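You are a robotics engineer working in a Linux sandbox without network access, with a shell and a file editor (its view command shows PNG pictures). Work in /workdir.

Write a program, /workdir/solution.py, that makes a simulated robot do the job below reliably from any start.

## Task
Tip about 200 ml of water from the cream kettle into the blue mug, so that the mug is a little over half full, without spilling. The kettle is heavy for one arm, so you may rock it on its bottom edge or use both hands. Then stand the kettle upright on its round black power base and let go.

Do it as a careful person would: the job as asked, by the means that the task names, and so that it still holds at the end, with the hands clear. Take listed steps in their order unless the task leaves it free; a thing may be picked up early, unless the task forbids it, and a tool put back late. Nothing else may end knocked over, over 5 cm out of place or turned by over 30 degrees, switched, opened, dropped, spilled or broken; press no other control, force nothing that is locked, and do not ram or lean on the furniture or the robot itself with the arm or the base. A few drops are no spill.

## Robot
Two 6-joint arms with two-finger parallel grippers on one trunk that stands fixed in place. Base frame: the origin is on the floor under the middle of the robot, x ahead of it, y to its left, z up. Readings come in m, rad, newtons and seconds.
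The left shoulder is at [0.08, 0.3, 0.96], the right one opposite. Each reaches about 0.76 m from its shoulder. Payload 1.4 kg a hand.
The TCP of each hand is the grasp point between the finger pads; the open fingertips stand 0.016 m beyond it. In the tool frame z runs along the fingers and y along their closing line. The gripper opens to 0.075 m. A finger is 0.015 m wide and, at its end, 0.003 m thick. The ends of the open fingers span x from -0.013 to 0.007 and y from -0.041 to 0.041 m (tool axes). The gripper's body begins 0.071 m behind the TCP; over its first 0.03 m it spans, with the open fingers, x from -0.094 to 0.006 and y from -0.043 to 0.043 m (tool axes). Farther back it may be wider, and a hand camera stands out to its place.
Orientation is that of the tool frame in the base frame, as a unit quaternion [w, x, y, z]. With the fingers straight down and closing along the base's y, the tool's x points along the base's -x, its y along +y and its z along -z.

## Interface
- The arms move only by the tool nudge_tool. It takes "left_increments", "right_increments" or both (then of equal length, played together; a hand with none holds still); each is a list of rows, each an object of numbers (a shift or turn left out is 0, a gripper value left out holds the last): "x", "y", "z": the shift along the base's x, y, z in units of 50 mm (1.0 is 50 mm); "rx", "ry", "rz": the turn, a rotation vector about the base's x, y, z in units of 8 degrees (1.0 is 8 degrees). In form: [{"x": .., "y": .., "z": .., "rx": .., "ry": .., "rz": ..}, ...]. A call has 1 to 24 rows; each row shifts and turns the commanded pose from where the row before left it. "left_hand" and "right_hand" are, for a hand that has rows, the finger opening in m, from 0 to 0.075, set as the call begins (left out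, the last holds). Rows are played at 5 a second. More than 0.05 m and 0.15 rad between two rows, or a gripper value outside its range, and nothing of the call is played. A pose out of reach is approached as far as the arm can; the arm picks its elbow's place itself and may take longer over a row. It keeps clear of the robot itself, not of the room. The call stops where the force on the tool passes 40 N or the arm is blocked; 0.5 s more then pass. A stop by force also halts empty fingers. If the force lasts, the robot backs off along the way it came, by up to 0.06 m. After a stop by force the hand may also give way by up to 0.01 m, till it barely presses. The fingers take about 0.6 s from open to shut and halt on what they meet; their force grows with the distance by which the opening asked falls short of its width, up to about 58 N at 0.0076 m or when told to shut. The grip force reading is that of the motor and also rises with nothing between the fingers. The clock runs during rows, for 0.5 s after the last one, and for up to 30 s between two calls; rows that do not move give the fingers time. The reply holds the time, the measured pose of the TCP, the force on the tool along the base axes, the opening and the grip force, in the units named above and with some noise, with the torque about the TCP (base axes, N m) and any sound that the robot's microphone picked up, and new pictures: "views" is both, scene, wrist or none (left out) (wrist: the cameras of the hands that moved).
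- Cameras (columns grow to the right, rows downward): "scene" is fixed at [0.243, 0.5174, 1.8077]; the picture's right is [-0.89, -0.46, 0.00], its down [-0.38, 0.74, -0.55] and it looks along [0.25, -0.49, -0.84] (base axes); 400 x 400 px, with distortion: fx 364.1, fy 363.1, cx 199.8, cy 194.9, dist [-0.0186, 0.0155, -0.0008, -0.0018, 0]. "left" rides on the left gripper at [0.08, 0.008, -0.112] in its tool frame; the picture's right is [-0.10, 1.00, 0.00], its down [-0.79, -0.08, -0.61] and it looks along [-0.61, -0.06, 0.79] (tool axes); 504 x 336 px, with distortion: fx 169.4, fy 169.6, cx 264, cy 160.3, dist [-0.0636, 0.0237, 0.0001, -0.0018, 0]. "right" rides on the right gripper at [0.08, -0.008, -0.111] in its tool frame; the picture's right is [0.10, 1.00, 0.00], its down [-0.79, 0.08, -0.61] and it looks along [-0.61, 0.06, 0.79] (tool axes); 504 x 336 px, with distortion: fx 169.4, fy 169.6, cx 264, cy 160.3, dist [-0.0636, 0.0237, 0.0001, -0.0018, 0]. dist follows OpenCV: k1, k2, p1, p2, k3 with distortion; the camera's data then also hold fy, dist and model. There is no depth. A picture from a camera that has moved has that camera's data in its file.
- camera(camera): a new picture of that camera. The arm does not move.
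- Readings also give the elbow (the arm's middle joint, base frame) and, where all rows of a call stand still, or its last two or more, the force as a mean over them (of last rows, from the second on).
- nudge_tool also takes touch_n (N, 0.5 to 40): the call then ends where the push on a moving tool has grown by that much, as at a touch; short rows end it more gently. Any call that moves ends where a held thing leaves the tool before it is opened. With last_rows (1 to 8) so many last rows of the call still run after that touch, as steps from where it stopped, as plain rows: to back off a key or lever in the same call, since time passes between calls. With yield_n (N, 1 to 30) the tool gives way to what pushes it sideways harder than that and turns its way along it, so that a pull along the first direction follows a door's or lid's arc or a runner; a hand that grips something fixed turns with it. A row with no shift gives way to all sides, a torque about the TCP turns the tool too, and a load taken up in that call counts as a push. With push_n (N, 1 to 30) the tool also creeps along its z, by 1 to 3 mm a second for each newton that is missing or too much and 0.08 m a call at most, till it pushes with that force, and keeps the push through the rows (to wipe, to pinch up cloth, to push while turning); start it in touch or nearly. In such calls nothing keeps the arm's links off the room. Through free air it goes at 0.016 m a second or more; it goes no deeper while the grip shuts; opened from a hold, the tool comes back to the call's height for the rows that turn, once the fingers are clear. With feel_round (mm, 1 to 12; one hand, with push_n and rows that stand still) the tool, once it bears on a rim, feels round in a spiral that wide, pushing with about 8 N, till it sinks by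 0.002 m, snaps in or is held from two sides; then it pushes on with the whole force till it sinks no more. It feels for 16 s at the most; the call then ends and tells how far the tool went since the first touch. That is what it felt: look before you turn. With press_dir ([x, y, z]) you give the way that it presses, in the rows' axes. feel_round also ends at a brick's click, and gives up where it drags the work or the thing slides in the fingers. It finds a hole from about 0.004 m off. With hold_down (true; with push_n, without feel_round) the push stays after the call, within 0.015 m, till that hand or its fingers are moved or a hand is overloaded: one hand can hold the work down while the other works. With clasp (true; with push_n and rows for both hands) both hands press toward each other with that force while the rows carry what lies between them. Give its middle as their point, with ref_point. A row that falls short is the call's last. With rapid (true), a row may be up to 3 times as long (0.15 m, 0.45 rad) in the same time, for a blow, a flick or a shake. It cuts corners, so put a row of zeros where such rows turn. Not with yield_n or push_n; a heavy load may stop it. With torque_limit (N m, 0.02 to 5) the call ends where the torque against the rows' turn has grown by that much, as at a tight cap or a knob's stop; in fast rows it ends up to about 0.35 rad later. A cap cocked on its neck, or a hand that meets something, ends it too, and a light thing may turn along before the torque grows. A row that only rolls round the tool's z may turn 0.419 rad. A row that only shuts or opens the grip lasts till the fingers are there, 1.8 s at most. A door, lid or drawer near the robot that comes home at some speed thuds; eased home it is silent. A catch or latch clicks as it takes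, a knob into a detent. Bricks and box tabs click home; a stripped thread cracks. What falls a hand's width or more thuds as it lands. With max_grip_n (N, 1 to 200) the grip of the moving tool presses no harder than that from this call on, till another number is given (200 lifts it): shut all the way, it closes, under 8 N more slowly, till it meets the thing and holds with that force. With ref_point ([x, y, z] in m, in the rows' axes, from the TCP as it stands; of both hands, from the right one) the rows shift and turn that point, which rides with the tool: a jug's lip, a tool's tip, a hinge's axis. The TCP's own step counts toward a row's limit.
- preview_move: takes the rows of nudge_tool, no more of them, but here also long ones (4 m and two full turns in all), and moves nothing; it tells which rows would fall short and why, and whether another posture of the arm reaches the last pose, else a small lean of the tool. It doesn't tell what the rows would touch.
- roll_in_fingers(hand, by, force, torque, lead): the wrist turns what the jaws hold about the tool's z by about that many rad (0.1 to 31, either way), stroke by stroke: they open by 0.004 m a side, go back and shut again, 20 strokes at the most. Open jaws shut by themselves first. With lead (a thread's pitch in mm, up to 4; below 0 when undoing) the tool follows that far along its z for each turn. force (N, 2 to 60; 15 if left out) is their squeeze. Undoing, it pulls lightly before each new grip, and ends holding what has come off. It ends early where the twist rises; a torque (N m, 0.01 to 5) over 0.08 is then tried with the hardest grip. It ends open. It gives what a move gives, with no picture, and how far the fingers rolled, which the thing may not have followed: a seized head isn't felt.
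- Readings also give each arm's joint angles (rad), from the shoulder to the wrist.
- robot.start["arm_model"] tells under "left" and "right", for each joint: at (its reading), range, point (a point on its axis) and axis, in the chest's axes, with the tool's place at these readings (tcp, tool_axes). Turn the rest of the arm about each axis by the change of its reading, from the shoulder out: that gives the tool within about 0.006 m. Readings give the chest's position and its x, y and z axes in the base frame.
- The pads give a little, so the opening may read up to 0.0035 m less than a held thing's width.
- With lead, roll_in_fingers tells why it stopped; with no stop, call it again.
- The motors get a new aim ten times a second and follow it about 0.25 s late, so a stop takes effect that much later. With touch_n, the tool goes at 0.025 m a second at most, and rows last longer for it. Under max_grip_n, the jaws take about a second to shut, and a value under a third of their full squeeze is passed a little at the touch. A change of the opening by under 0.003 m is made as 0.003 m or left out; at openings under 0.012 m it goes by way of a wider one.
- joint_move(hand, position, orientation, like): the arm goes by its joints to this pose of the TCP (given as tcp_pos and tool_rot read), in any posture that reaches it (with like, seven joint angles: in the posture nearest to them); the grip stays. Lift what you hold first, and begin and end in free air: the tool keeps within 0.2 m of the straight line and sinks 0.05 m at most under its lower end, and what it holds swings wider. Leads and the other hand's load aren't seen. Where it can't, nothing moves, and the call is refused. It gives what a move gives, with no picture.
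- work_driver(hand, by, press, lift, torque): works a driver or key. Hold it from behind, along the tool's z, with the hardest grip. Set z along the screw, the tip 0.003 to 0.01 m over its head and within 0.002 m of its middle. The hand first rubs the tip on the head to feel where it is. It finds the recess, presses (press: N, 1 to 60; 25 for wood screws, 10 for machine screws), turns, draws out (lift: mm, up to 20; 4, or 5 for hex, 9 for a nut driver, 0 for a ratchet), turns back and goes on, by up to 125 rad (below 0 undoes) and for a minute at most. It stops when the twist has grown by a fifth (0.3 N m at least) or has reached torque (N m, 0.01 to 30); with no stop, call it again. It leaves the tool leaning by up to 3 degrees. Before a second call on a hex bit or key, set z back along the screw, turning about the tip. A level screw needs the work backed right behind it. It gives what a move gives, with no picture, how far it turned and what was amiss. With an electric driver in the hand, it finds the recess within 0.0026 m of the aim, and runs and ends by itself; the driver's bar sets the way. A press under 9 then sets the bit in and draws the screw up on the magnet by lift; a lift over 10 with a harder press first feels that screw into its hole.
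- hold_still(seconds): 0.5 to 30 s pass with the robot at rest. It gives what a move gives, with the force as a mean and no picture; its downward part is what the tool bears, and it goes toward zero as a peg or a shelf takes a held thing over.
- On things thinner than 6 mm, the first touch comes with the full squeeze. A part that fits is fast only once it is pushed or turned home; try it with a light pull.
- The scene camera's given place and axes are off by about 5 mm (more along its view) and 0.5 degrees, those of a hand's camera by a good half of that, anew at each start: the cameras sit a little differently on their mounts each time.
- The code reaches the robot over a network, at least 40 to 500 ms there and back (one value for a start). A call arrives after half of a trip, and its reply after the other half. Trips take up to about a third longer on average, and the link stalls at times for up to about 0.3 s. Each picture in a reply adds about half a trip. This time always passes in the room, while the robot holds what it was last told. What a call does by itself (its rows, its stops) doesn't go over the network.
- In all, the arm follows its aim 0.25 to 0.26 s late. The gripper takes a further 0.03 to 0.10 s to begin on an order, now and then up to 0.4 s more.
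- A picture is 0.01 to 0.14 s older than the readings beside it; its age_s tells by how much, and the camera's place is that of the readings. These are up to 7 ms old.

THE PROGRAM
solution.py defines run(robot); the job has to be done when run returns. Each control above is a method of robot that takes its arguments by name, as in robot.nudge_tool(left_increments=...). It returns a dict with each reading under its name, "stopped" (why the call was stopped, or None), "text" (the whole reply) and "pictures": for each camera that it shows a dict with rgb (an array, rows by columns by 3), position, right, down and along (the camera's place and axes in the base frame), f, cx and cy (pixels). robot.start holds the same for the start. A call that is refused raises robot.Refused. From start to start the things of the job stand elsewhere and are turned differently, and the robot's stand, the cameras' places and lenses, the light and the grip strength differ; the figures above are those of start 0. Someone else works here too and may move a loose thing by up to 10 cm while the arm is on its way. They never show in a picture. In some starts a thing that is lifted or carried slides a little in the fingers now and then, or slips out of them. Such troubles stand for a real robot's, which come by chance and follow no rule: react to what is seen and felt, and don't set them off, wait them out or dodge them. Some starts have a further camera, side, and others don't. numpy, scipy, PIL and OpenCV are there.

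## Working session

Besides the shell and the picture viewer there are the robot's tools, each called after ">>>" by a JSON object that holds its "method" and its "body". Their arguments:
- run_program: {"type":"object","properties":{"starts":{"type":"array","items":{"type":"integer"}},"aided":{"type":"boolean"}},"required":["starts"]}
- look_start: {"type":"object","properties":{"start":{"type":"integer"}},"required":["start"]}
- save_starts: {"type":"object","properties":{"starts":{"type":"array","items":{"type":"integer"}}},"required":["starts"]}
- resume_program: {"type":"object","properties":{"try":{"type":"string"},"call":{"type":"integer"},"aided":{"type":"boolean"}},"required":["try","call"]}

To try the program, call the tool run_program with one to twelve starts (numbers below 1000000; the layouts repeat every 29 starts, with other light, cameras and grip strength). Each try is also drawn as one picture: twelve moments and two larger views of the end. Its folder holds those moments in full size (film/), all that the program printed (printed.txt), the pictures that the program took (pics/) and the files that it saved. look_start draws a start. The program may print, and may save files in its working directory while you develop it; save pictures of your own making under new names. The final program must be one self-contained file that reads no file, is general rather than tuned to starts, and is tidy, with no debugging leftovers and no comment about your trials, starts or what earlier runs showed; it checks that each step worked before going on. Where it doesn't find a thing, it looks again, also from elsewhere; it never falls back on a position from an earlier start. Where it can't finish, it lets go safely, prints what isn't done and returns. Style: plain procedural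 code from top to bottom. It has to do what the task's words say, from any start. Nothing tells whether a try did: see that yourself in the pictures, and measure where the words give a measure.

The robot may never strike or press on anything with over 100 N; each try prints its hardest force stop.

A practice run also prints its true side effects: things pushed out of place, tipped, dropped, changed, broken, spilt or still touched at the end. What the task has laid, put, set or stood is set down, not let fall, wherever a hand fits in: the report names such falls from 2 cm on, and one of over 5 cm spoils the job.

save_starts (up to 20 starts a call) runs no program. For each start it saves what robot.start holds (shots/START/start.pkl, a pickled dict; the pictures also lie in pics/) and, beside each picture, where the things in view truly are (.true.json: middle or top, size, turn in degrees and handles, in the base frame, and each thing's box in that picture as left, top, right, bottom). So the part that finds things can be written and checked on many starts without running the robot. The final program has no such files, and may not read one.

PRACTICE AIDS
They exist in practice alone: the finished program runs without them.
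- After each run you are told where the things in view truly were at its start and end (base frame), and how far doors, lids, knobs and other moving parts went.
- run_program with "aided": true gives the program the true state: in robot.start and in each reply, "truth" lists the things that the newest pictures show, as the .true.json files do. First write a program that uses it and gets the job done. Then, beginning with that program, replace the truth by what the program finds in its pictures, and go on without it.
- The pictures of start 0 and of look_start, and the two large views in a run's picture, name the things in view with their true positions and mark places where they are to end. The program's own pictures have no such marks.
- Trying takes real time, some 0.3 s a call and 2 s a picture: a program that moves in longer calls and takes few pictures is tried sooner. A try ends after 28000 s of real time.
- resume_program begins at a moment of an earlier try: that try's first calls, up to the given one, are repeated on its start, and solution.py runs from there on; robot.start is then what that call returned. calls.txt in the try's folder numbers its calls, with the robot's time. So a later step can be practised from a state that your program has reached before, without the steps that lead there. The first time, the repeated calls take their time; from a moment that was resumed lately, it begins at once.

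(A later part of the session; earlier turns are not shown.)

>>> {"method": "run_program", "body": {"starts": [262,264,266,268,270,271,273,274,275,276,284,287]}}

```text
start 262: the program ran to its end; ended at 442 s after 224 calls; force stops 0; side effects: none; picture: runs/091_start262/film.png
truly, at the start (base frame, m): kettle middle [0.794, 0.068, 0.974], turned -45.0 degrees; mug middle [0.438, -0.121, 0.907], turned 21.0 degrees; kettle base middle [0.772, 0.091, 0.871], turned -45.0 degrees; ukulele middle [0.779, -0.41, 0.894], turned -137.0 degrees; cleaning sponge middle [0.587, -0.007, 0.875]; plug middle [0.511, 0.61, 0.886], turned -45.0 degrees; tap head middle [0.585, 0.514, 1.009], turned to 0.0 degrees (shut 0.0, open 85.0); ukulele a string middle [0.757, -0.412, 0.929], slid to -0.0 (shut 0.0, open 0.003); ukulele e string middle [0.765, -0.404, 0.929], slid to -0.0 (shut 0.0, open 0.003); ukulele c string middle [0.774, -0.397, 0.929], slid to -0.0 (shut 0.0, open 0.003); ukulele g string middle [0.782, -0.389, 0.929], slid to -0.0 (shut 0.0, open 0.003); picks drawer middle [0.748, -0.242, 0.66], slid to 0.0 (shut 0.0, open 0.35); bench tuner middle [0.82, -0.24, 0.87], turned -45.0 degrees; kettle switch middle [0.743, -0.017, 0.898], turned to 0.0 degrees (shut 0.0, open 14.0)
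truly, at the end (base frame, m): kettle middle [0.754, 0.069, 0.974], turned -139.0 degrees; mug middle [0.438, -0.121, 0.907], turned 21.0 degrees; kettle base middle [0.773, 0.089, 0.871], turned -45.0 degrees; tap head middle [0.585, 0.514, 1.009], turned to 0.0 degrees (shut 0.0, open 85.0)
truly, parts that move: tap head turns from 0 (shut) to 85 (open) degrees: 0 at the start, 0 to 0 on the way, 0 at the end; ukulele a string slides from 0 (shut) to 3 (open) mm: -0 at the start, -0 to -0 on the way, -0 at the end; ukulele e string slides from 0 (shut) to 3 (open) mm: -0 at the start, -0 to -0 on the way, -0 at the end; ukulele c string slides from 0 (shut) to 3 (open) mm: -0 at the start, -0 to -0 on the way, -0 at the end; ukulele g string slides from 0 (shut) to 3 (open) mm: -0 at the start, -0 to -0 on the way, -0 at the end; picks drawer slides from 0 (shut) to 350 (open) mm: 0 at the start, 0 to 0 on the way, 0 at the end; kettle switch turns from 0 (shut) to 14 (open) degrees: 0 at the start, 0 to 0 on the way, 0 at the end; room light switch rocker turns from -7 (shut) to 7 (open) degrees: 7 at the start, 7 to 7 on the way, 7 at the end
The left arm stopped in row 22 (left hand): the arm was blocked; the commanded pose is now th
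The left arm stopped in row 22 (left hand): the arm was blocked; the commanded pose is now th
The left arm stopped in row 21 (left hand): the arm was blocked; the commanded pose is now th
The left arm stopped in row 4 (left hand): the arm was blocked; the commanded pose is now the
The left arm stopped in row 1 (left hand): the arm was blocked; the commanded pose is now the
Done: the kettle is on its base, and the water is seen to stand 63 mm high in the mug.

start 264: the program ran to its end; ended at 371 s after 209 calls; force stops 0; side effects: none; picture: runs/091_start264/film.png
truly, at the start (base frame, m): kettle middle [0.794, 0.068, 0.974], turned -45.0 degrees; mug middle [0.413, -0.136, 0.907], turned 41.0 degrees; kettle base middle [0.772, 0.091, 0.871], turned -45.0 degrees; ukulele middle [0.779, -0.41, 0.894], turned -137.0 degrees; cleaning sponge middle [0.587, -0.007, 0.875]; plug middle [0.511, 0.61, 0.886], turned -45.0 degrees; tap head middle [0.585, 0.514, 1.009], turned to 0.0 degrees (shut 0.0, open 85.0); ukulele a string middle [0.757, -0.412, 0.929], slid to -0.0 (shut 0.0, open 0.003); ukulele e string middle [0.765, -0.404, 0.929], slid to -0.0 (shut 0.0, open 0.003); ukulele c string middle [0.774, -0.397, 0.929], slid to -0.0 (shut 0.0, open 0.003); ukulele g string middle [0.782, -0.389, 0.929], slid to -0.0 (shut 0.0, open 0.003); picks drawer middle [0.748, -0.242, 0.66], slid to 0.0 (shut 0.0, open 0.35); bench tuner middle [0.82, -0.24, 0.87], turned -45.0 degrees; kettle switch middle [0.743, -0.017, 0.898], turned to 0.0 degrees (shut 0.0, open 14.0)
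truly, at the end (base frame, m): kettle middle [0.749, 0.073, 0.974], turned -136.0 degrees; mug middle [0.413, -0.136, 0.907], turned 41.0 degrees; kettle base middle [0.772, 0.09, 0.871], turned -46.0 degrees; tap head middle [0.585, 0.514, 1.009], turned to 0.0 degrees (shut 0.0, open 85.0)
truly, parts that move: tap head turns from 0 (shut) to 85 (open) degrees: 0 at the start, 0 to 0 on the way, 0 at the end; ukulele a string slides from 0 (shut) to 3 (open) mm: -0 at the start, -0 to -0 on the way, -0 at the end; ukulele e string slides from 0 (shut) to 3 (open) mm: -0 at the start, -0 to -0 on the way, -0 at the end; ukulele c string slides from 0 (shut) to 3 (open) mm: -0 at the start, -0 to -0 on the way, -0 at the end; ukulele g string slides from 0 (shut) to 3 (open) mm: -0 at the start, -0 to -0 on the way, -0 at the end; picks drawer slides from 0 (shut) to 350 (open) mm: 0 at the start, 0 to 0 on the way, 0 at the end; kettle switch turns from 0 (shut) to 14 (open) degrees: 0 at the start, 0 to 0 on the way, 0 at the end; kettle lid turns from 0 (shut) to 82 (open) degrees: -0 at the start, -0 to 0.7 on the way, -0 at the end
Done: the kettle is on its base, and the water is seen to stand 60 mm high in the mug.

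start 266: the program ran to its end; ended at 433 s after 220 calls; force stops 0; side effects: none; picture: runs/091_start266/film.png
truly, at the start (base frame, m): kettle middle [0.794, 0.068, 0.974], turned -45.0 degrees; mug middle [0.503, -0.1, 0.907], turned 101.0 degrees; kettle base middle [0.772, 0.091, 0.871], turned -45.0 degrees; ukulele middle [0.779, -0.41, 0.894], turned -137.0 degrees; cleaning sponge middle [0.587, -0.007, 0.875]; plug middle [0.511, 0.61, 0.886], turned -45.0 degrees; ukulele a string middle [0.757, -0.412, 0.929], slid to -0.0 (shut 0.0, open 0.003); ukulele e string middle [0.765, -0.404, 0.929], slid to -0.0 (shut 0.0, open 0.003); ukulele c string middle [0.774, -0.397, 0.929], slid to -0.0 (shut 0.0, open 0.003); ukulele g string middle [0.782, -0.389, 0.929], slid to -0.0 (shut 0.0, open 0.003); picks drawer middle [0.748, -0.242, 0.66], slid to 0.0 (shut 0.0, open 0.35); bench tuner middle [0.82, -0.24, 0.87], turned -45.0 degrees; kettle switch middle [0.743, -0.017, 0.898], turned to 0.0 degrees (shut 0.0, open 14.0)
truly, at the end (base frame, m): kettle middle [0.747, 0.073, 0.974], turned -137.0 degrees; mug middle [0.503, -0.1, 0.907], turned 101.0 degrees; kettle base middle [0.772, 0.09, 0.871], turned -45.0 degrees
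truly, parts that move: ukulele a string slides from 0 (shut) to 3 (open) mm: -0 at the start, -0 to -0 on the way, -0 at the end; ukulele e string slides from 0 (shut) to 3 (open) mm: -0 at the start, -0 to -0 on the way, -0 at the end; ukulele c string slides from 0 (shut) to 3 (open) mm: -0 at the start, -0 to -0 on the way, -0 at the end; ukulele g string slides from 0 (shut) to 3 (open) mm: -0 at the start, -0 to -0 on the way, -0 at the end; picks drawer slides from 0 (shut) to 350 (open) mm: 0 at the start, 0 to 0 on the way, 0 at the end; kettle switch turns from 0 (shut) to 14 (open) degrees: 0 at the start, 0 to 0 on the way, 0 at the end; tap head turns from 0 (shut) to 85 (open) degrees: 0 at the start, 0 to 0 on the way, 0 at the end; kettle lid turns from 0 (shut) to 82 (open) degrees: -0 at the start, -0 to 0.4 on the way, -0 at the end
Done: the kettle is on its base, and the water is seen to stand 58 mm high in the mug.

start 268: the program ran to its end; ended at 494 s after 216 calls; force stops 0; side effects: none; picture: runs/091_start268/film.png
truly, at the start (base frame, m): kettle middle [0.794, 0.139, 0.974], turned -45.0 degrees; mug middle [0.447, -0.04, 0.907], turned -128.0 degrees; kettle base middle [0.772, 0.161, 0.871], turned -45.0 degrees; ukulele middle [0.779, -0.339, 0.894], turned -137.0 degrees; cleaning sponge middle [0.587, 0.064, 0.875]; ukulele a string middle [0.757, -0.342, 0.929], slid to -0.0 (shut 0.0, open 0.003); tap head middle [0.585, 0.585, 1.009], turned to 0.0 degrees (shut 0.0, open 85.0); ukulele e string middle [0.765, -0.334, 0.929], slid to -0.0 (shut 0.0, open 0.003); ukulele c string middle [0.774, -0.326, 0.929], slid to -0.0 (shut 0.0, open 0.003); ukulele g string middle [0.782, -0.318, 0.929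], slid to -0.0 (shut 0.0, open 0.003); plug middle [0.511, 0.68, 0.886], turned -45.0 degrees; kettle switch middle [0.743, 0.054, 0.898], turned to 0.0 degrees (shut 0.0, open 14.0); picks drawer middle [0.748, -0.171, 0.66], slid to 0.0 (shut 0.0, open 0.35); bench tuner middle [0.82, -0.17, 0.87], turned -45.0 degrees; kettle lid middle [0.775, 0.159, 1.075], turned to -0.0 degrees (shut 0.0, open 82.0)
truly, at the end (base frame, m): kettle middle [0.754, 0.143, 0.974], turned -133.0 degrees; mug middle [0.447, -0.04, 0.907], turned -128.0 degrees; kettle base middle [0.773, 0.161, 0.871], turned -45.0 degrees; tap head middle [0.585, 0.585, 1.009], turned to 0.0 degrees (shut 0.0, open 85.0); plug middle [0.511, 0.68, 0.886], turned -45.0 degrees; room light switch rocker middle [0.414, 0.838, 1.243], turned to 7.0 degrees (shut -7.0, open 7.0)
truly, parts that move: ukulele a string slides from 0 (shut) to 3 (open) mm: -0 at the start, -0 to -0 on the way, -0 at the end; tap head turns from 0 (shut) to 85 (open) degrees: 0 at the start, 0 to 0 on the way, 0 at the end; ukulele e string slides from 0 (shut) to 3 (open) mm: -0 at the start, -0 to -0 on the way, -0 at the end; ukulele c string slides from 0 (shut) to 3 (open) mm: -0 at the start, -0 to -0 on the way, -0 at the end; ukulele g string slides from 0 (shut) to 3 (open) mm: -0 at the start, -0 to -0 on the way, -0 at the end; kettle switch turns from 0 (shut) to 14 (open) degrees: 0 at the start, 0 to 0 on the way, 0 at the end; picks drawer slides from 0 (shut) to 350 (open) mm: 0 at the start, 0 to 0 on the way, 0 at the end; kettle lid turns from 0 (shut) to 82 (open) degrees: -0 at the start, -0 to 0.4 on the way, -0 at the end
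Done: the kettle is on its base, and the water is seen to stand 55 mm high in the mug.

start 270: the program ran to its end; ended at 360 s after 225 calls; force stops 0; side effects: none; picture: runs/091_start270/film.png
truly, at the start (base frame, m): kettle middle [0.794, 0.068, 0.974], turned -45.0 degrees; mug middle [0.527, -0.162, 0.907], turned -30.0 degrees; kettle base middle [0.772, 0.091, 0.871], turned -45.0 degrees; ukulele middle [0.779, -0.41, 0.894], turned -137.0 degrees; cleaning sponge middle [0.587, -0.007, 0.875]; plug middle [0.511, 0.61, 0.886], turned -45.0 degrees; tap head middle [0.585, 0.514, 1.009], turned to 0.0 degrees (shut 0.0, open 85.0); ukulele a string middle [0.757, -0.412, 0.929], slid to -0.0 (shut 0.0, open 0.003); ukulele e string middle [0.765, -0.404, 0.929], slid to -0.0 (shut 0.0, open 0.003); ukulele c string middle [0.774, -0.397, 0.929], slid to -0.0 (shut 0.0, open 0.003); ukulele g string middle [0.782, -0.389, 0.929], slid to -0.0 (shut 0.0, open 0.003); picks drawer middle [0.748, -0.242, 0.66], slid to 0.0 (shut 0.0, open 0.35); bench tuner middle [0.82, -0.24, 0.87], turned -45.0 degrees; kettle switch middle [0.743, -0.017, 0.898], turned to 0.0 degrees (shut 0.0, open 14.0)
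truly, at the end (base frame, m): kettle middle [0.75, 0.074, 0.974], turned -139.0 degrees; mug middle [0.527, -0.162, 0.907], turned -30.0 degrees; kettle base middle [0.772, 0.09, 0.871], turned -46.0 degrees; tap head middle [0.585, 0.514, 1.009], turned to 0.0 degrees (shut 0.0, open 85.0); plug middle [0.511, 0.61, 0.886], turned -45.0 degrees
truly, parts that move: tap head turns from 0 (shut) to 85 (open) degrees: 0 at the start, 0 to 0 on the way, 0 at the end; ukulele a string slides from 0 (shut) to 3 (open) mm: -0 at the start, -0 to -0 on the way, -0 at the end; ukulele e string slides from 0 (shut) to 3 (open) mm: -0 at the start, -0 to -0 on the way, -0 at the end; ukulele c string slides from 0 (shut) to 3 (open) mm: -0 at the start, -0 to -0 on the way, -0 at the end; ukulele g string slides from 0 (shut) to 3 (open) mm: -0 at the start, -0 to -0 on the way, -0 at the end; picks drawer slides from 0 (shut) to 350 (open) mm: 0 at the start, 0 to 0 on the way, 0 at the end; kettle switch turns from 0 (shut) to 14 (open) degrees: 0 at the start, 0 to 0 on the way, 0 at the end; kettle lid turns from 0 (shut) to 82 (open) degrees: -0 at the start, -0 to 0.2 on the way, -0 at the end
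Done: the kettle is on its base, and the water is seen to stand 61 mm high in the mug.

start 271: the program ran to its end; ended at 413 s after 195 calls; force stops 0; side effects: none; picture: runs/091_start271/film.png
truly, at the start (base frame, m): kettle middle [0.76, -0.013, 0.974], turned -90.0 degrees; mug middle [0.448, 0.079, 0.907], turned -61.0 degrees; kettle base middle [0.76, 0.018, 0.871], turned -90.0 degrees; bench tuner power key middle [0.564, -0.296, 0.882], slid to -0.0 (shut 0.0, open 0.002); ukulele g string middle [0.428, -0.328, 0.929], slid to -0.0 (shut 0.0, open 0.003); bench tuner middle [0.56, -0.25, 0.87], turned -90.0 degrees; ukulele c string middle [0.417, -0.328, 0.929], slid to -0.0 (shut 0.0, open 0.003); ukulele e string middle [0.405, -0.327, 0.929], slid to -0.0 (shut 0.0, open 0.003); ukulele a string middle [0.394, -0.327, 0.929], slid to -0.0 (shut 0.0, open 0.003); ukulele middle [0.41, -0.341, 0.894], turned 178.0 degrees; metronome tempo knob middle [0.622, -0.26, 0.896], turned to 135.0 degrees (shut 0.0, open 270.0); metronome run knob middle [0.622, -0.2, 0.896], turned to 0.0 degrees (shut 0.0, open 90.0); metronome rod middle [0.641, -0.23, 0.99], turned to -0.0 degrees (shut -30.0, open 30.0); parts scale tare key middle [0.64, -0.455, 0.884], slid to -0.0 (shut 0.0, open 0.002); metronome middle [0.678, -0.23, 0.965], turned -90.0 degrees; foam windscreen middle [0.54, -0.53, 0.889]
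truly, at the end (base frame, m): kettle middle [0.738, 0.001, 0.974], turned -144.0 degrees; mug middle [0.447, 0.08, 0.907], turned -59.0 degrees; kettle base middle [0.76, 0.017, 0.871], turned -91.0 degrees; ukulele a string middle [0.394, -0.327, 0.929], slid to -0.0 (shut 0.0, open 0.003); ukulele a peg middle [0.362, -0.527, 0.898], turned to 0.0 degrees (shut -180.0, open 180.0); ukulele e string middle [0.405, -0.327, 0.929], slid to -0.0 (shut 0.0, open 0.003); ukulele c string middle [0.417, -0.328, 0.929], slid to -0.0 (shut 0.0, open 0.003); ukulele g string middle [0.428, -0.328, 0.929], slid to -0.0 (shut 0.0, open 0.003); ukulele e peg middle [0.36, -0.563, 0.898], turned to 0.0 degrees (shut -180.0, open 180.0); ukulele g peg middle [0.446, -0.53, 0.898], turned to -0.0 degrees (shut -180.0, open 180.0); ukulele c peg middle [0.445, -0.566, 0.898], turned to -0.0 degrees (shut -180.0, open 180.0); ukulele middle [0.41, -0.341, 0.894], turned 178.0 degrees; foam windscreen middle [0.54, -0.53, 0.889]; hand microphone middle [0.39, -0.729, 0.884], turned 95.0 degrees; bench tuner power key middle [0.564, -0.296, 0.882], slid to -0.0 (shut 0.0, open 0.002); bench tuner middle [0.56, -0.25, 0.87], turned -90.0 degrees
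truly, parts that move: bench tuner power key slides from 0 (shut) to 2 (open) mm: -0 at the start, -0 to -0 on the way, -0 at the end; ukulele g string slides from 0 (shut) to 3 (open) mm: -0 at the start, -0 to -0 on the way, -0 at the end; ukulele c string slides from 0 (shut) to 3 (open) mm: -0 at the start, -0 to -0 on the way, -0 at the end; ukulele e string slides from 0 (shut) to 3 (open) mm: -0 at the start, -0 to -0 on the way, -0 at the end; ukulele a string slides from 0 (shut) to 3 (open) mm: -0 at the start, -0 to -0 on the way, -0 at the end; metronome tempo knob turns from 0 (shut) to 270 (open) degrees: 135 at the start, 135 to 135 on the way, 135 at the end; metronome run knob turns from 0 (shut) to 90 (open) degrees: 0 at the start, 0 to 0 on the way, 0 at the end; metronome rod turns from -30 (shut) to 30 (open) degrees: -0 at the start, -0 to -0 on the way, -0 at the end
Done: the kettle is on its base, and the water is seen to stand 58 mm high in the mug.

start 273: the program ran to its end; ended at 507 s after 287 calls; force stops 0; side effects: none; picture: runs/091_start273/film.png
truly, at the start (base frame, m): kettle middle [0.794, 0.068, 0.974], turned -45.0 degrees; mug middle [0.549, -0.146, 0.907], turned -36.0 degrees; kettle base middle [0.772, 0.091, 0.871], turned -45.0 degrees; ukulele middle [0.779, -0.41, 0.894], turned -137.0 degrees; cleaning sponge middle [0.587, -0.007, 0.875]; plug middle [0.511, 0.61, 0.886], turned -45.0 degrees; tap head middle [0.585, 0.514, 1.009], turned to 0.0 degrees (shut 0.0, open 85.0); ukulele a string middle [0.757, -0.412, 0.929], slid to -0.0 (shut 0.0, open 0.003); ukulele e string middle [0.765, -0.404, 0.929], slid to -0.0 (shut 0.0, open 0.003); ukulele c string middle [0.774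, -0.397, 0.929], slid to -0.0 (shut 0.0, open 0.003); ukulele g string middle [0.782, -0.389, 0.929], slid to -0.0 (shut 0.0, open 0.003); picks drawer middle [0.748, -0.242, 0.66], slid to 0.0 (shut 0.0, open 0.35); bench tuner middle [0.82, -0.24, 0.87], turned -45.0 degrees; kettle switch middle [0.743, -0.017, 0.898], turned to 0.0 degrees (shut 0.0, open 14.0)
truly, at the end (base frame, m): kettle middle [0.749, 0.075, 0.974], turned -140.0 degrees; mug middle [0.549, -0.146, 0.907], turned -36.0 degrees; kettle base middle [0.773, 0.091, 0.871], turned -45.0 degrees; tap head middle [0.585, 0.514, 1.009], turned to 0.0 degrees (shut 0.0, open 85.0); room light switch rocker middle [0.414, 0.768, 1.243], turned to 7.0 degrees (shut -7.0, open 7.0); plug middle [0.511, 0.61, 0.886], turned -45.0 degrees
truly, parts that move: tap head turns from 0 (shut) to 85 (open) degrees: 0 at the start, 0 to 0 on the way, 0 at the end; ukulele a string slides from 0 (shut) to 3 (open) mm: -0 at the start, -0 to -0 on the way, -0 at the end; ukulele e string slides from 0 (shut) to 3 (open) mm: -0 at the start, -0 to -0 on the way, -0 at the end; ukulele c string slides from 0 (shut) to 3 (open) mm: -0 at the start, -0 to -0 on the way, -0 at the end; ukulele g string slides from 0 (shut) to 3 (open) mm: -0 at the start, -0 to -0 on the way, -0 at the end; picks drawer slides from 0 (shut) to 350 (open) mm: 0 at the start, 0 to 0 on the way, 0 at the end; kettle switch turns from 0 (shut) to 14 (open) degrees: 0 at the start, 0 to 0 on the way, 0 at the end; room light switch rocker turns from -7 (shut) to 7 (open) degrees: 7 at the start, 7 to 7 on the way, 7 at the end
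The left arm stopped in row 13 (left hand): the arm was blocked; the commanded pose is now th
Done: the kettle is on its base, and the water is seen to stand 57 mm high in the mug.

start 274: the program ran to its end; ended at 330 s after 183 calls; force stops 0; side effects: none; picture: runs/091_start274/film.png
truly, at the start (base frame, m): kettle middle [0.76, 0.087, 0.974], turned -90.0 degrees; mug middle [0.383, 0.16, 0.907], turned -128.0 degrees; kettle base middle [0.76, 0.118, 0.871], turned -90.0 degrees; ukulele a string middle [0.394, -0.227, 0.929], slid to -0.0 (shut 0.0, open 0.003); ukulele e string middle [0.405, -0.227, 0.929], slid to -0.0 (shut 0.0, open 0.003); ukulele a peg middle [0.362, -0.427, 0.898], turned to 0.0 degrees (shut -180.0, open 180.0); ukulele c string middle [0.417, -0.228, 0.929], slid to -0.0 (shut 0.0, open 0.003); ukulele g string middle [0.428, -0.228, 0.929], slid to -0.0 (shut 0.0, open 0.003); ukulele e peg middle [0.36, -0.463, 0.898], turned to 0.0 degrees (shut -180.0, open 180.0); ukulele g peg middle [0.446, -0.43, 0.898], turned to -0.0 degrees (shut -180.0, open 180.0); cleaning sponge middle [0.56, 0.18, 0.875]; ukulele c peg middle [0.445, -0.466, 0.898], turned to -0.0 degrees (shut -180.0, open 180.0); ukulele middle [0.41, -0.241, 0.894], turned 178.0 degrees; foam windscreen middle [0.54, -0.43, 0.889]; bench tuner power key middle [0.564, -0.196, 0.882], slid to -0.0 (shut 0.0, open 0.002); bench tuner middle [0.56, -0.15, 0.87], turned -90.0 degrees
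truly, at the end (base frame, m): kettle middle [0.742, 0.097, 0.974], turned -136.0 degrees; mug middle [0.383, 0.16, 0.907], turned -128.0 degrees; kettle base middle [0.76, 0.118, 0.871], turned -90.0 degrees; ukulele e peg middle [0.36, -0.463, 0.898], turned to 0.0 degrees (shut -180.0, open 180.0); ukulele a peg middle [0.362, -0.427, 0.898], turned to 0.0 degrees (shut -180.0, open 180.0); ukulele c peg middle [0.445, -0.466, 0.898], turned to -0.0 degrees (shut -180.0, open 180.0); ukulele g peg middle [0.446, -0.43, 0.898], turned to -0.0 degrees (shut -180.0, open 180.0); hand microphone middle [0.39, -0.629, 0.884], turned 95.0 degrees; ukulele a string middle [0.394, -0.227, 0.929], slid to -0.0 (shut 0.0, open 0.003); ukulele e string middle [0.405, -0.227, 0.929], slid to -0.0 (shut 0.0, open 0.003); ukulele c string middle [0.417, -0.228, 0.929], slid to -0.0 (shut 0.0, open 0.003); ukulele g string middle [0.428, -0.228, 0.929], slid to -0.0 (shut 0.0, open 0.003); foam windscreen middle [0.54, -0.43, 0.889]; hand microphone middle [0.49, -0.619, 0.884], turned 88.0 degrees; ukulele middle [0.41, -0.241, 0.894], turned 178.0 degrees; parts scale tare key middle [0.64, -0.355, 0.884], slid to -0.0 (shut 0.0, open 0.002)
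truly, parts that move: ukulele a string slides from 0 (shut) to 3 (open) mm: -0 at the start, -0 to -0 on the way, -0 at the end; ukulele e string slides from 0 (shut) to 3 (open) mm: -0 at the start, -0 to -0 on the way, -0 at the end; ukulele a peg turns from -180 (shut) to 180 (open) degrees: 0 at the start, 0 to 0 on the way, 0 at the end; ukulele c string slides from 0 (shut) to 3 (open) mm: -0 at the start, -0 to -0 on the way, -0 at the end; ukulele g string slides from 0 (shut) to 3 (open) mm: -0 at the start, -0 to -0 on the way, -0 at the end; ukulele e peg turns from -180 (shut) to 180 (open) degrees: 0 at the start, 0 to 0 on the way, 0 at the end; ukulele g peg turns from -180 (shut) to 180 (open) degrees: -0 at the start, -0 to -0 on the way, -0 at the end; ukulele c peg turns from -180 (shut) to 180 (open) degrees: -0 at the start, -0 to -0 on the way, -0 at the end
Done: the kettle is on its base, and the water is reckoned to stand 64 mm high in the mug.

start 275: the program ran to its end; ended at 404 s after 193 calls; force stops 0; side effects: none; picture: runs/091_start275/film.png
truly, at the start (base frame, m): kettle middle [0.76, 0.037, 0.974], turned -90.0 degrees; mug middle [0.411, 0.117, 0.907], turned -51.0 degrees; kettle base middle [0.76, 0.068, 0.871], turned -90.0 degrees; ukulele g string middle [0.428, -0.278, 0.929], slid to -0.0 (shut 0.0, open 0.003); bench tuner power key middle [0.564, -0.246, 0.882], slid to -0.0 (shut 0.0, open 0.002); ukulele c string middle [0.417, -0.278, 0.929], slid to -0.0 (shut 0.0, open 0.003); ukulele e string middle [0.405, -0.277, 0.929], slid to -0.0 (shut 0.0, open 0.003); ukulele a string middle [0.394, -0.277, 0.929], slid to -0.0 (shut 0.0, open 0.003); bench tuner middle [0.56, -0.2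, 0.87], turned -90.0 degrees; metronome tempo knob middle [0.622, -0.21, 0.896], turned to 135.0 degrees (shut 0.0, open 270.0); ukulele middle [0.41, -0.291, 0.894], turned 178.0 degrees; foam windscreen middle [0.54, -0.48, 0.889]; ukulele g peg middle [0.446, -0.48, 0.898], turned to -0.0 degrees (shut -180.0, open 180.0); metronome run knob middle [0.622, -0.15, 0.896], turned to 0.0 degrees (shut 0.0, open 90.0); metronome rod middle [0.641, -0.18, 0.99], turned to -0.0 degrees (shut -30.0, open 30.0); parts scale middle [0.71, -0.36, 0.871], turned -90.0 degrees
truly, at the end (base frame, m): kettle middle [0.739, 0.048, 0.974], turned -141.0 degrees; mug middle [0.411, 0.117, 0.907], turned -51.0 degrees; kettle base middle [0.76, 0.068, 0.871], turned -90.0 degrees; ukulele a peg middle [0.362, -0.477, 0.898], turned to 0.0 degrees (shut -180.0, open 180.0); ukulele e peg middle [0.36, -0.513, 0.898], turned to 0.0 degrees (shut -180.0, open 180.0); ukulele g peg middle [0.446, -0.48, 0.898], turned to -0.0 degrees (shut -180.0, open 180.0); ukulele a string middle [0.394, -0.277, 0.929], slid to -0.0 (shut 0.0, open 0.003); ukulele c peg middle [0.445, -0.516, 0.898], turned to -0.0 degrees (shut -180.0, open 180.0); ukulele e string middle [0.405, -0.277, 0.929], slid to -0.0 (shut 0.0, open 0.003); ukulele c string middle [0.417, -0.278, 0.929], slid to -0.0 (shut 0.0, open 0.003); ukulele g string middle [0.428, -0.278, 0.929], slid to -0.0 (shut 0.0, open 0.003); hand microphone middle [0.39, -0.679, 0.884], turned 95.0 degrees; foam windscreen middle [0.54, -0.48, 0.889]; hand microphone middle [0.49, -0.669, 0.884], turned 88.0 degrees; ukulele middle [0.41, -0.291, 0.894], turned 178.0 degrees; bench tuner power key middle [0.564, -0.246, 0.882], slid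 to -0.0 (shut 0.0, open 0.002)
truly, parts that move: ukulele g string slides from 0 (shut) to 3 (open) mm: -0 at the start, -0 to -0 on the way, -0 at the end; bench tuner power key slides from 0 (shut) to 2 (open) mm: -0 at the start, -0 to -0 on the way, -0 at the end; ukulele c string slides from 0 (shut) to 3 (open) mm: -0 at the start, -0 to -0 on the way, -0 at the end; ukulele e string slides from 0 (shut) to 3 (open) mm: -0 at the start, -0 to -0 on the way, -0 at the end; ukulele a string slides from 0 (shut) to 3 (open) mm: -0 at the start, -0 to -0 on the way, -0 at the end; metronome tempo knob turns from 0 (shut) to 270 (open) degrees: 135 at the start, 135 to 135 on the way, 135 at the end; ukulele g peg turns from -180 (shut) to 180 (open) degrees: -0 at the start, -0 to -0 on the way, -0 at the end; metronome run knob turns from 0 (shut) to 90 (open) degrees: 0 at the start, 0 to 0 on the way, 0 at the end
Done: the kettle is on its base, and the water is seen to stand 60 mm high in the mug.

start 276: the program ran to its end; ended at 685 s after 310 calls; force stops 0; side effects: none; picture: runs/091_start276/film.png
truly, at the start (base frame, m): kettle middle [0.76, 0.037, 0.974], turned -90.0 degrees; mug middle [0.416, 0.097, 0.907], turned -55.0 degrees; kettle base middle [0.76, 0.068, 0.871], turned -90.0 degrees; ukulele g string middle [0.428, -0.278, 0.929], slid to -0.0 (shut 0.0, open 0.003); bench tuner power key middle [0.564, -0.246, 0.882], slid to -0.0 (shut 0.0, open 0.002); ukulele c string middle [0.417, -0.278, 0.929], slid to -0.0 (shut 0.0, open 0.003); ukulele e string middle [0.405, -0.277, 0.929], slid to -0.0 (shut 0.0, open 0.003); ukulele a string middle [0.394, -0.277, 0.929], slid to -0.0 (shut 0.0, open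 0.003); bench tuner middle [0.56, -0.2, 0.87], turned -90.0 degrees; metronome tempo knob middle [0.622, -0.21, 0.896], turned to 135.0 degrees (shut 0.0, open 270.0); ukulele middle [0.41, -0.291, 0.894], turned 178.0 degrees; foam windscreen middle [0.54, -0.48, 0.889]; ukulele g peg middle [0.446, -0.48, 0.898], turned to -0.0 degrees (shut -180.0, open 180.0); metronome run knob middle [0.622, -0.15, 0.896], turned to 0.0 degrees (shut 0.0, open 90.0); metronome rod middle [0.641, -0.18, 0.99], turned to -0.0 degrees (shut -30.0, open 30.0); ukulele c peg middle [0.445, -0.516, 0.898], turned to -0.0 degrees (shut -180.0, open 180.0)
truly, at the end (base frame, m): kettle middle [0.742, 0.048, 0.974], turned -141.0 degrees; mug middle [0.416, 0.097, 0.907], turned -55.0 degrees; kettle base middle [0.763, 0.066, 0.871], turned -88.0 degrees; ukulele a peg middle [0.362, -0.477, 0.898], turned to 0.0 degrees (shut -180.0, open 180.0); ukulele e peg middle [0.36, -0.513, 0.898], turned to 0.0 degrees (shut -180.0, open 180.0); ukulele g peg middle [0.446, -0.48, 0.898], turned to -0.0 degrees (shut -180.0, open 180.0); ukulele c peg middle [0.445, -0.516, 0.898], turned to -0.0 degrees (shut -180.0, open 180.0); ukulele a string middle [0.394, -0.277, 0.929], slid to -0.0 (shut 0.0, open 0.003); ukulele e string middle [0.405, -0.277, 0.929], slid to -0.0 (shut 0.0, open 0.003); ukulele c string middle [0.417, -0.278, 0.929], slid to -0.0 (shut 0.0, open 0.003); ukulele g string middle [0.428, -0.278, 0.929], slid to -0.0 (shut 0.0, open 0.003); hand microphone middle [0.39, -0.679, 0.884], turned 95.0 degrees; foam windscreen middle [0.54, -0.48, 0.889]; hand microphone middle [0.49, -0.669, 0.884], turned 88.0 degrees; ukulele middle [0.41, -0.291, 0.894], turned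 178.0 degrees; bench tuner power key middle [0.564, -0.246, 0.882], slid to -0.0 (shut 0.0, open 0.002)
truly, parts that move: ukulele g string slides from 0 (shut) to 3 (open) mm: -0 at the start, -0 to -0 on the way, -0 at the end; bench tuner power key slides from 0 (shut) to 2 (open) mm: -0 at the start, -0 to -0 on the way, -0 at the end; ukulele c string slides from 0 (shut) to 3 (open) mm: -0 at the start, -0 to -0 on the way, -0 at the end; ukulele e string slides from 0 (shut) to 3 (open) mm: -0 at the start, -0 to -0 on the way, -0 at the end; ukulele a string slides from 0 (shut) to 3 (open) mm: -0 at the start, -0 to -0 on the way, -0 at the end; metronome tempo knob turns from 0 (shut) to 270 (open) degrees: 135 at the start, 135 to 135 on the way, 135 at the end; ukulele g peg turns from -180 (shut) to 180 (open) degrees: -0 at the start, -0 to -0 on the way, -0 at the end; metronome run knob turns from 0 (shut) to 90 (open) degrees: 0 at the start, 0 to 0 on the way, 0 at the end
Done: the kettle is on its base, and the water is seen to stand 64 mm high in the mug.

start 284: the program ran to its end; ended at 410 s after 211 calls; force stops 0; side effects: none; picture: runs/091_start284/film.png
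truly, at the start (base frame, m): kettle middle [0.76, -0.063, 0.974], turned -90.0 degrees; mug middle [0.434, -0.008, 0.907], turned -174.0 degrees; kettle base middle [0.76, -0.032, 0.871], turned -90.0 degrees; ukulele a string middle [0.394, -0.377, 0.929], slid to -0.0 (shut 0.0, open 0.003); ukulele e string middle [0.405, -0.377, 0.929], slid to -0.0 (shut 0.0, open 0.003); ukulele c string middle [0.417, -0.378, 0.929], slid to -0.0 (shut 0.0, open 0.003); ukulele g string middle [0.428, -0.378, 0.929], slid to -0.0 (shut 0.0, open 0.003); ukulele e peg middle [0.36, -0.613, 0.898], turned to 0.0 degrees (shut -180.0, open 180.0); ukulele middle [0.41, -0.391, 0.894], turned 178.0 degrees; foam windscreen middle [0.54, -0.58, 0.889]; hand microphone middle [0.39, -0.779, 0.884], turned 95.0 degrees; bench tuner power key middle [0.564, -0.346, 0.882], slid to -0.0 (shut 0.0, open 0.002); bench tuner middle [0.56, -0.3, 0.87], turned -90.0 degrees; cleaning sponge middle [0.56, 0.03, 0.875]; hand microphone middle [0.49, -0.769, 0.884], turned 88.0 degrees; metronome tempo knob middle [0.622, -0.31, 0.896], turned to 135.0 degrees (shut 0.0, open 270.0)
truly, at the end (base frame, m): kettle middle [0.741, -0.054, 0.974], turned -147.0 degrees; mug middle [0.434, -0.008, 0.907], turned -174.0 degrees; kettle base middle [0.763, -0.034, 0.871], turned -90.0 degrees; ukulele a string middle [0.394, -0.377, 0.929], slid to -0.0 (shut 0.0, open 0.003); ukulele e string middle [0.405, -0.377, 0.929], slid to -0.0 (shut 0.0, open 0.003); ukulele c string middle [0.417, -0.378, 0.929], slid to -0.0 (shut 0.0, open 0.003); ukulele g string middle [0.428, -0.378, 0.929], slid to -0.0 (shut 0.0, open 0.003); ukulele a peg middle [0.362, -0.577, 0.898], turned to 0.0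 degrees (shut -180.0, open 180.0); ukulele e peg middle [0.36, -0.613, 0.898], turned to 0.0 degrees (shut -180.0, open 180.0); ukulele middle [0.41, -0.391, 0.894], turned 178.0 degrees; foam windscreen middle [0.54, -0.58, 0.889]; bench tuner power key middle [0.564, -0.346, 0.882], slid to -0.0 (shut 0.0, open 0.002); bench tuner middle [0.56, -0.3, 0.87], turned -90.0 degrees; hand microphone middle [0.39, -0.779, 0.884], turned 95.0 degrees; metronome rod middle [0.641, -0.28, 0.99], turned to -0.0 degrees (shut -30.0, open 30.0); metronome tempo knob middle [0.622, -0.31, 0.896], turned to 135.0 degrees (shut 0.0, open 270.0)
truly, parts that move: ukulele a string slides from 0 (shut) to 3 (open) mm: -0 at the start, -0 to -0 on the way, -0 at the end; ukulele e string slides from 0 (shut) to 3 (open) mm: -0 at the start, -0 to -0 on the way, -0 at the end; ukulele c string slides from 0 (shut) to 3 (open) mm: -0 at the start, -0 to -0 on the way, -0 at the end; ukulele g string slides from 0 (shut) to 3 (open) mm: -0 at the start, -0 to -0 on the way, -0 at the end; ukulele e peg turns from -180 (shut) to 180 (open) degrees: 0 at the start, 0 to 0 on the way, 0 at the end; bench tuner power key slides from 0 (shut) to 2 (open) mm: -0 at the start, -0 to -0 on the way, -0 at the end; metronome tempo knob turns from 0 (shut) to 270 (open) degrees: 135 at the start, 135 to 135 on the way, 135 at the end; metronome rod turns from -30 (shut) to 30 (open) degrees: -0 at the start, -0 to -0 on the way, -0 at the end
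Done: the kettle is on its base, and the water is seen to stand 60 mm high in the mug.

start 287: the program ran to its end; ended at 353 s after 205 calls; force stops 0; side effects: none; picture: runs/091_start287/film.png
truly, at the start (base frame, m): kettle middle [0.76, 0.037, 0.974], turned -90.0 degrees; mug middle [0.44, 0.1, 0.907], turned -173.0 degrees; kettle base middle [0.76, 0.068, 0.871], turned -90.0 degrees; ukulele g string middle [0.428, -0.278, 0.929], slid to -0.0 (shut 0.0, open 0.003); bench tuner power key middle [0.564, -0.246, 0.882], slid to -0.0 (shut 0.0, open 0.002); ukulele c string middle [0.417, -0.278, 0.929], slid to -0.0 (shut 0.0, open 0.003); ukulele e string middle [0.405, -0.277, 0.929], slid to -0.0 (shut 0.0, open 0.003); ukulele a string middle [0.394, -0.277, 0.929], slid to -0.0 (shut 0.0, open 0.003); bench tuner middle [0.56, -0.2, 0.87], turned -90.0 degrees; metronome tempo knob middle [0.622, -0.21, 0.896], turned to 135.0 degrees (shut 0.0, open 270.0); ukulele middle [0.41, -0.291, 0.894], turned 178.0 degrees; foam windscreen middle [0.54, -0.48, 0.889]; metronome run knob middle [0.622, -0.15, 0.896], turned to 0.0 degrees (shut 0.0, open 90.0); metronome rod middle [0.641, -0.18, 0.99], turned to -0.0 degrees (shut -30.0, open 30.0); parts scale middle [0.71, -0.36, 0.871], turned -90.0 degrees; metronome middle [0.678, -0.18, 0.965], turned -90.0 degrees
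truly, at the end (base frame, m): kettle middle [0.739, 0.052, 0.974], turned -142.0 degrees; mug middle [0.44, 0.1, 0.907], turned -172.0 degrees; kettle base middle [0.76, 0.068, 0.871], turned -90.0 degrees; ukulele a peg middle [0.362, -0.477, 0.898], turned to 0.0 degrees (shut -180.0, open 180.0); ukulele e peg middle [0.36, -0.513, 0.898], turned to 0.0 degrees (shut -180.0, open 180.0); ukulele a string middle [0.394, -0.277, 0.929], slid to -0.0 (shut 0.0, open 0.003); ukulele e string middle [0.405, -0.277, 0.929], slid to -0.0 (shut 0.0, open 0.003); ukulele c string middle [0.417, -0.278, 0.929], slid to -0.0 (shut 0.0, open 0.003); ukulele g string middle [0.428, -0.278, 0.929], slid to -0.0 (shut 0.0, open 0.003); hand microphone middle [0.39, -0.679, 0.884], turned 95.0 degrees; foam windscreen middle [0.54, -0.48, 0.889]; hand microphone middle [0.49, -0.669, 0.884], turned 88.0 degrees; ukulele middle [0.41, -0.291, 0.894], turned 178.0 degrees; bench tuner power key middle [0.564, -0.246, 0.882], slid to -0.0 (shut 0.0, open 0.002)
truly, parts that move: ukulele g string slides from 0 (shut) to 3 (open) mm: -0 at the start, -0 to -0 on the way, -0 at the end; bench tuner power key slides from 0 (shut) to 2 (open) mm: -0 at the start, -0 to -0 on the way, -0 at the end; ukulele c string slides from 0 (shut) to 3 (open) mm: -0 at the start, -0 to -0 on the way, -0 at the end; ukulele e string slides from 0 (shut) to 3 (open) mm: -0 at the start, -0 to -0 on the way, -0 at the end; ukulele a string slides from 0 (shut) to 3 (open) mm: -0 at the start, -0 to -0 on the way, -0 at the end; metronome tempo knob turns from 0 (shut) to 270 (open) degrees: 135 at the start, 135 to 135 on the way, 135 at the end; metronome run knob turns from 0 (shut) to 90 (open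) degrees: 0 at the start, 0 to 0 on the way, 0 at the end; metronome rod turns from -30 (shut) to 30 (open) degrees: -0 at the start, -0 to -0 on the way, -0 at the end
Done: the kettle is on its base, and the water is seen to stand 59 mm high in the mug.
```

```bash
cd /workdir && python dev/level.py 091 && cp view/a.png view/lev.png && python - <<'E'
import glob,os,re,cv2,numpy as np
T=[]
for r in sorted(glob.glob('runs/091_start*')):
    fs=sorted(glob.glob(r+'/pics/*.png'))
    seq=''.join({'scene':'s','side':'d','left':'L','right':'R'}[f.split('_')[-1][:-4]] for f in fs)
    seq=re.sub(r'(Rd?s){4,}','<pour>',seq); print(r[-3:],int(r[-3:])%29,seq)
    im=cv2.imread(r+'/film.png')[600:1000,120:520]; im=cv2.imread([f for f in fs if f.endswith('scene.png')][-1]); im=cv2.resize(im,(340,340)); cv2.putText(im,r[-3:],(4,18),0,0.7,(0,255,255),2); T.append(im)
cv2.imwrite('view/a.png',np.vstack([np.hstack(T[i:i+4]) for i in range(0,12,4)]))
E
```

```text
091_start262 [('seen', '63')]
091_start264 [('seen', '60')]
091_start266 [('seen', '58')]
091_start268 [('seen', '55')]
091_start270 [('seen', '61')]
091_start271 [('seen', '58')]
091_start273 [('seen', '57')]
091_start274 [('reckoned', '64')]
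091_start275 [('seen', '60')]
091_start276 [('seen', '64')]
091_start284 [('seen', '60')]
091_start287 [('seen', '59')]
262 1 LRsLRssLsLssLsLssLsLssLssRsRsLsLsLLLLLsR<pour>RRRRLsLsLLss
264 3 LRsLRssLsLssLsLssLsLssLssRsRsLsLsLLLLsR<pour>RRRRLsLsLss
266 5 LRsLRssLsLssLsLssLsLssLssRsRsLsLsLLLLsR<pour>RRRRLsLsLLss
268 7 LRsdLRssLsLssLsLssLsLssLssdRsdRsLsLsLLLLsdR<pour>RRRRLsLsLss
270 9 LRsdLRssLsLssLsLssLsLssLssdRsdRsLsLsLLLLsdR<pour>RRRRLsLsdLss
271 10 LRsLRssLsLssLsLssLsLsLsLssRsRsLsLsLLLLsR<pour>RRRRLsLsLss
273 12 LRsdLRssLsLssLsLssLsLsdsLsLsdsLsLsdsLsLsdsLsLsdsLsLsdsLssdRsdRsLsLsLLLLsdR<pour>RRRRLsLsdLss
274 13 LRsdLRssLsdLsdsLssdRsdRsLsLsLLLLsdR<pour>RRRRLsLsLss
275 14 LRsdLRssLsLssLsLssLssdRsdRsLsLsLLLLsdR<pour>RRRRLsLsLss
276 15 LRsdLRssLsLsdsLsLssLssdRsdRsLsLsLLLsssLsLsLLLsssLsLsLLLsssLsLsLLLsssLsLsLLLLsdR<pour>RRRRLsLsLLss
284 23 LRsdLRssRsRssRsRssRsRssRssdRsdRsLsLsLLLLsdR<pour>RRRRLsLsLss
287 26 LRsdLRssLsLssLsLssLssdRsdRsLsLsLLLLsdR<pour>RRRRLsLsLsLss
```

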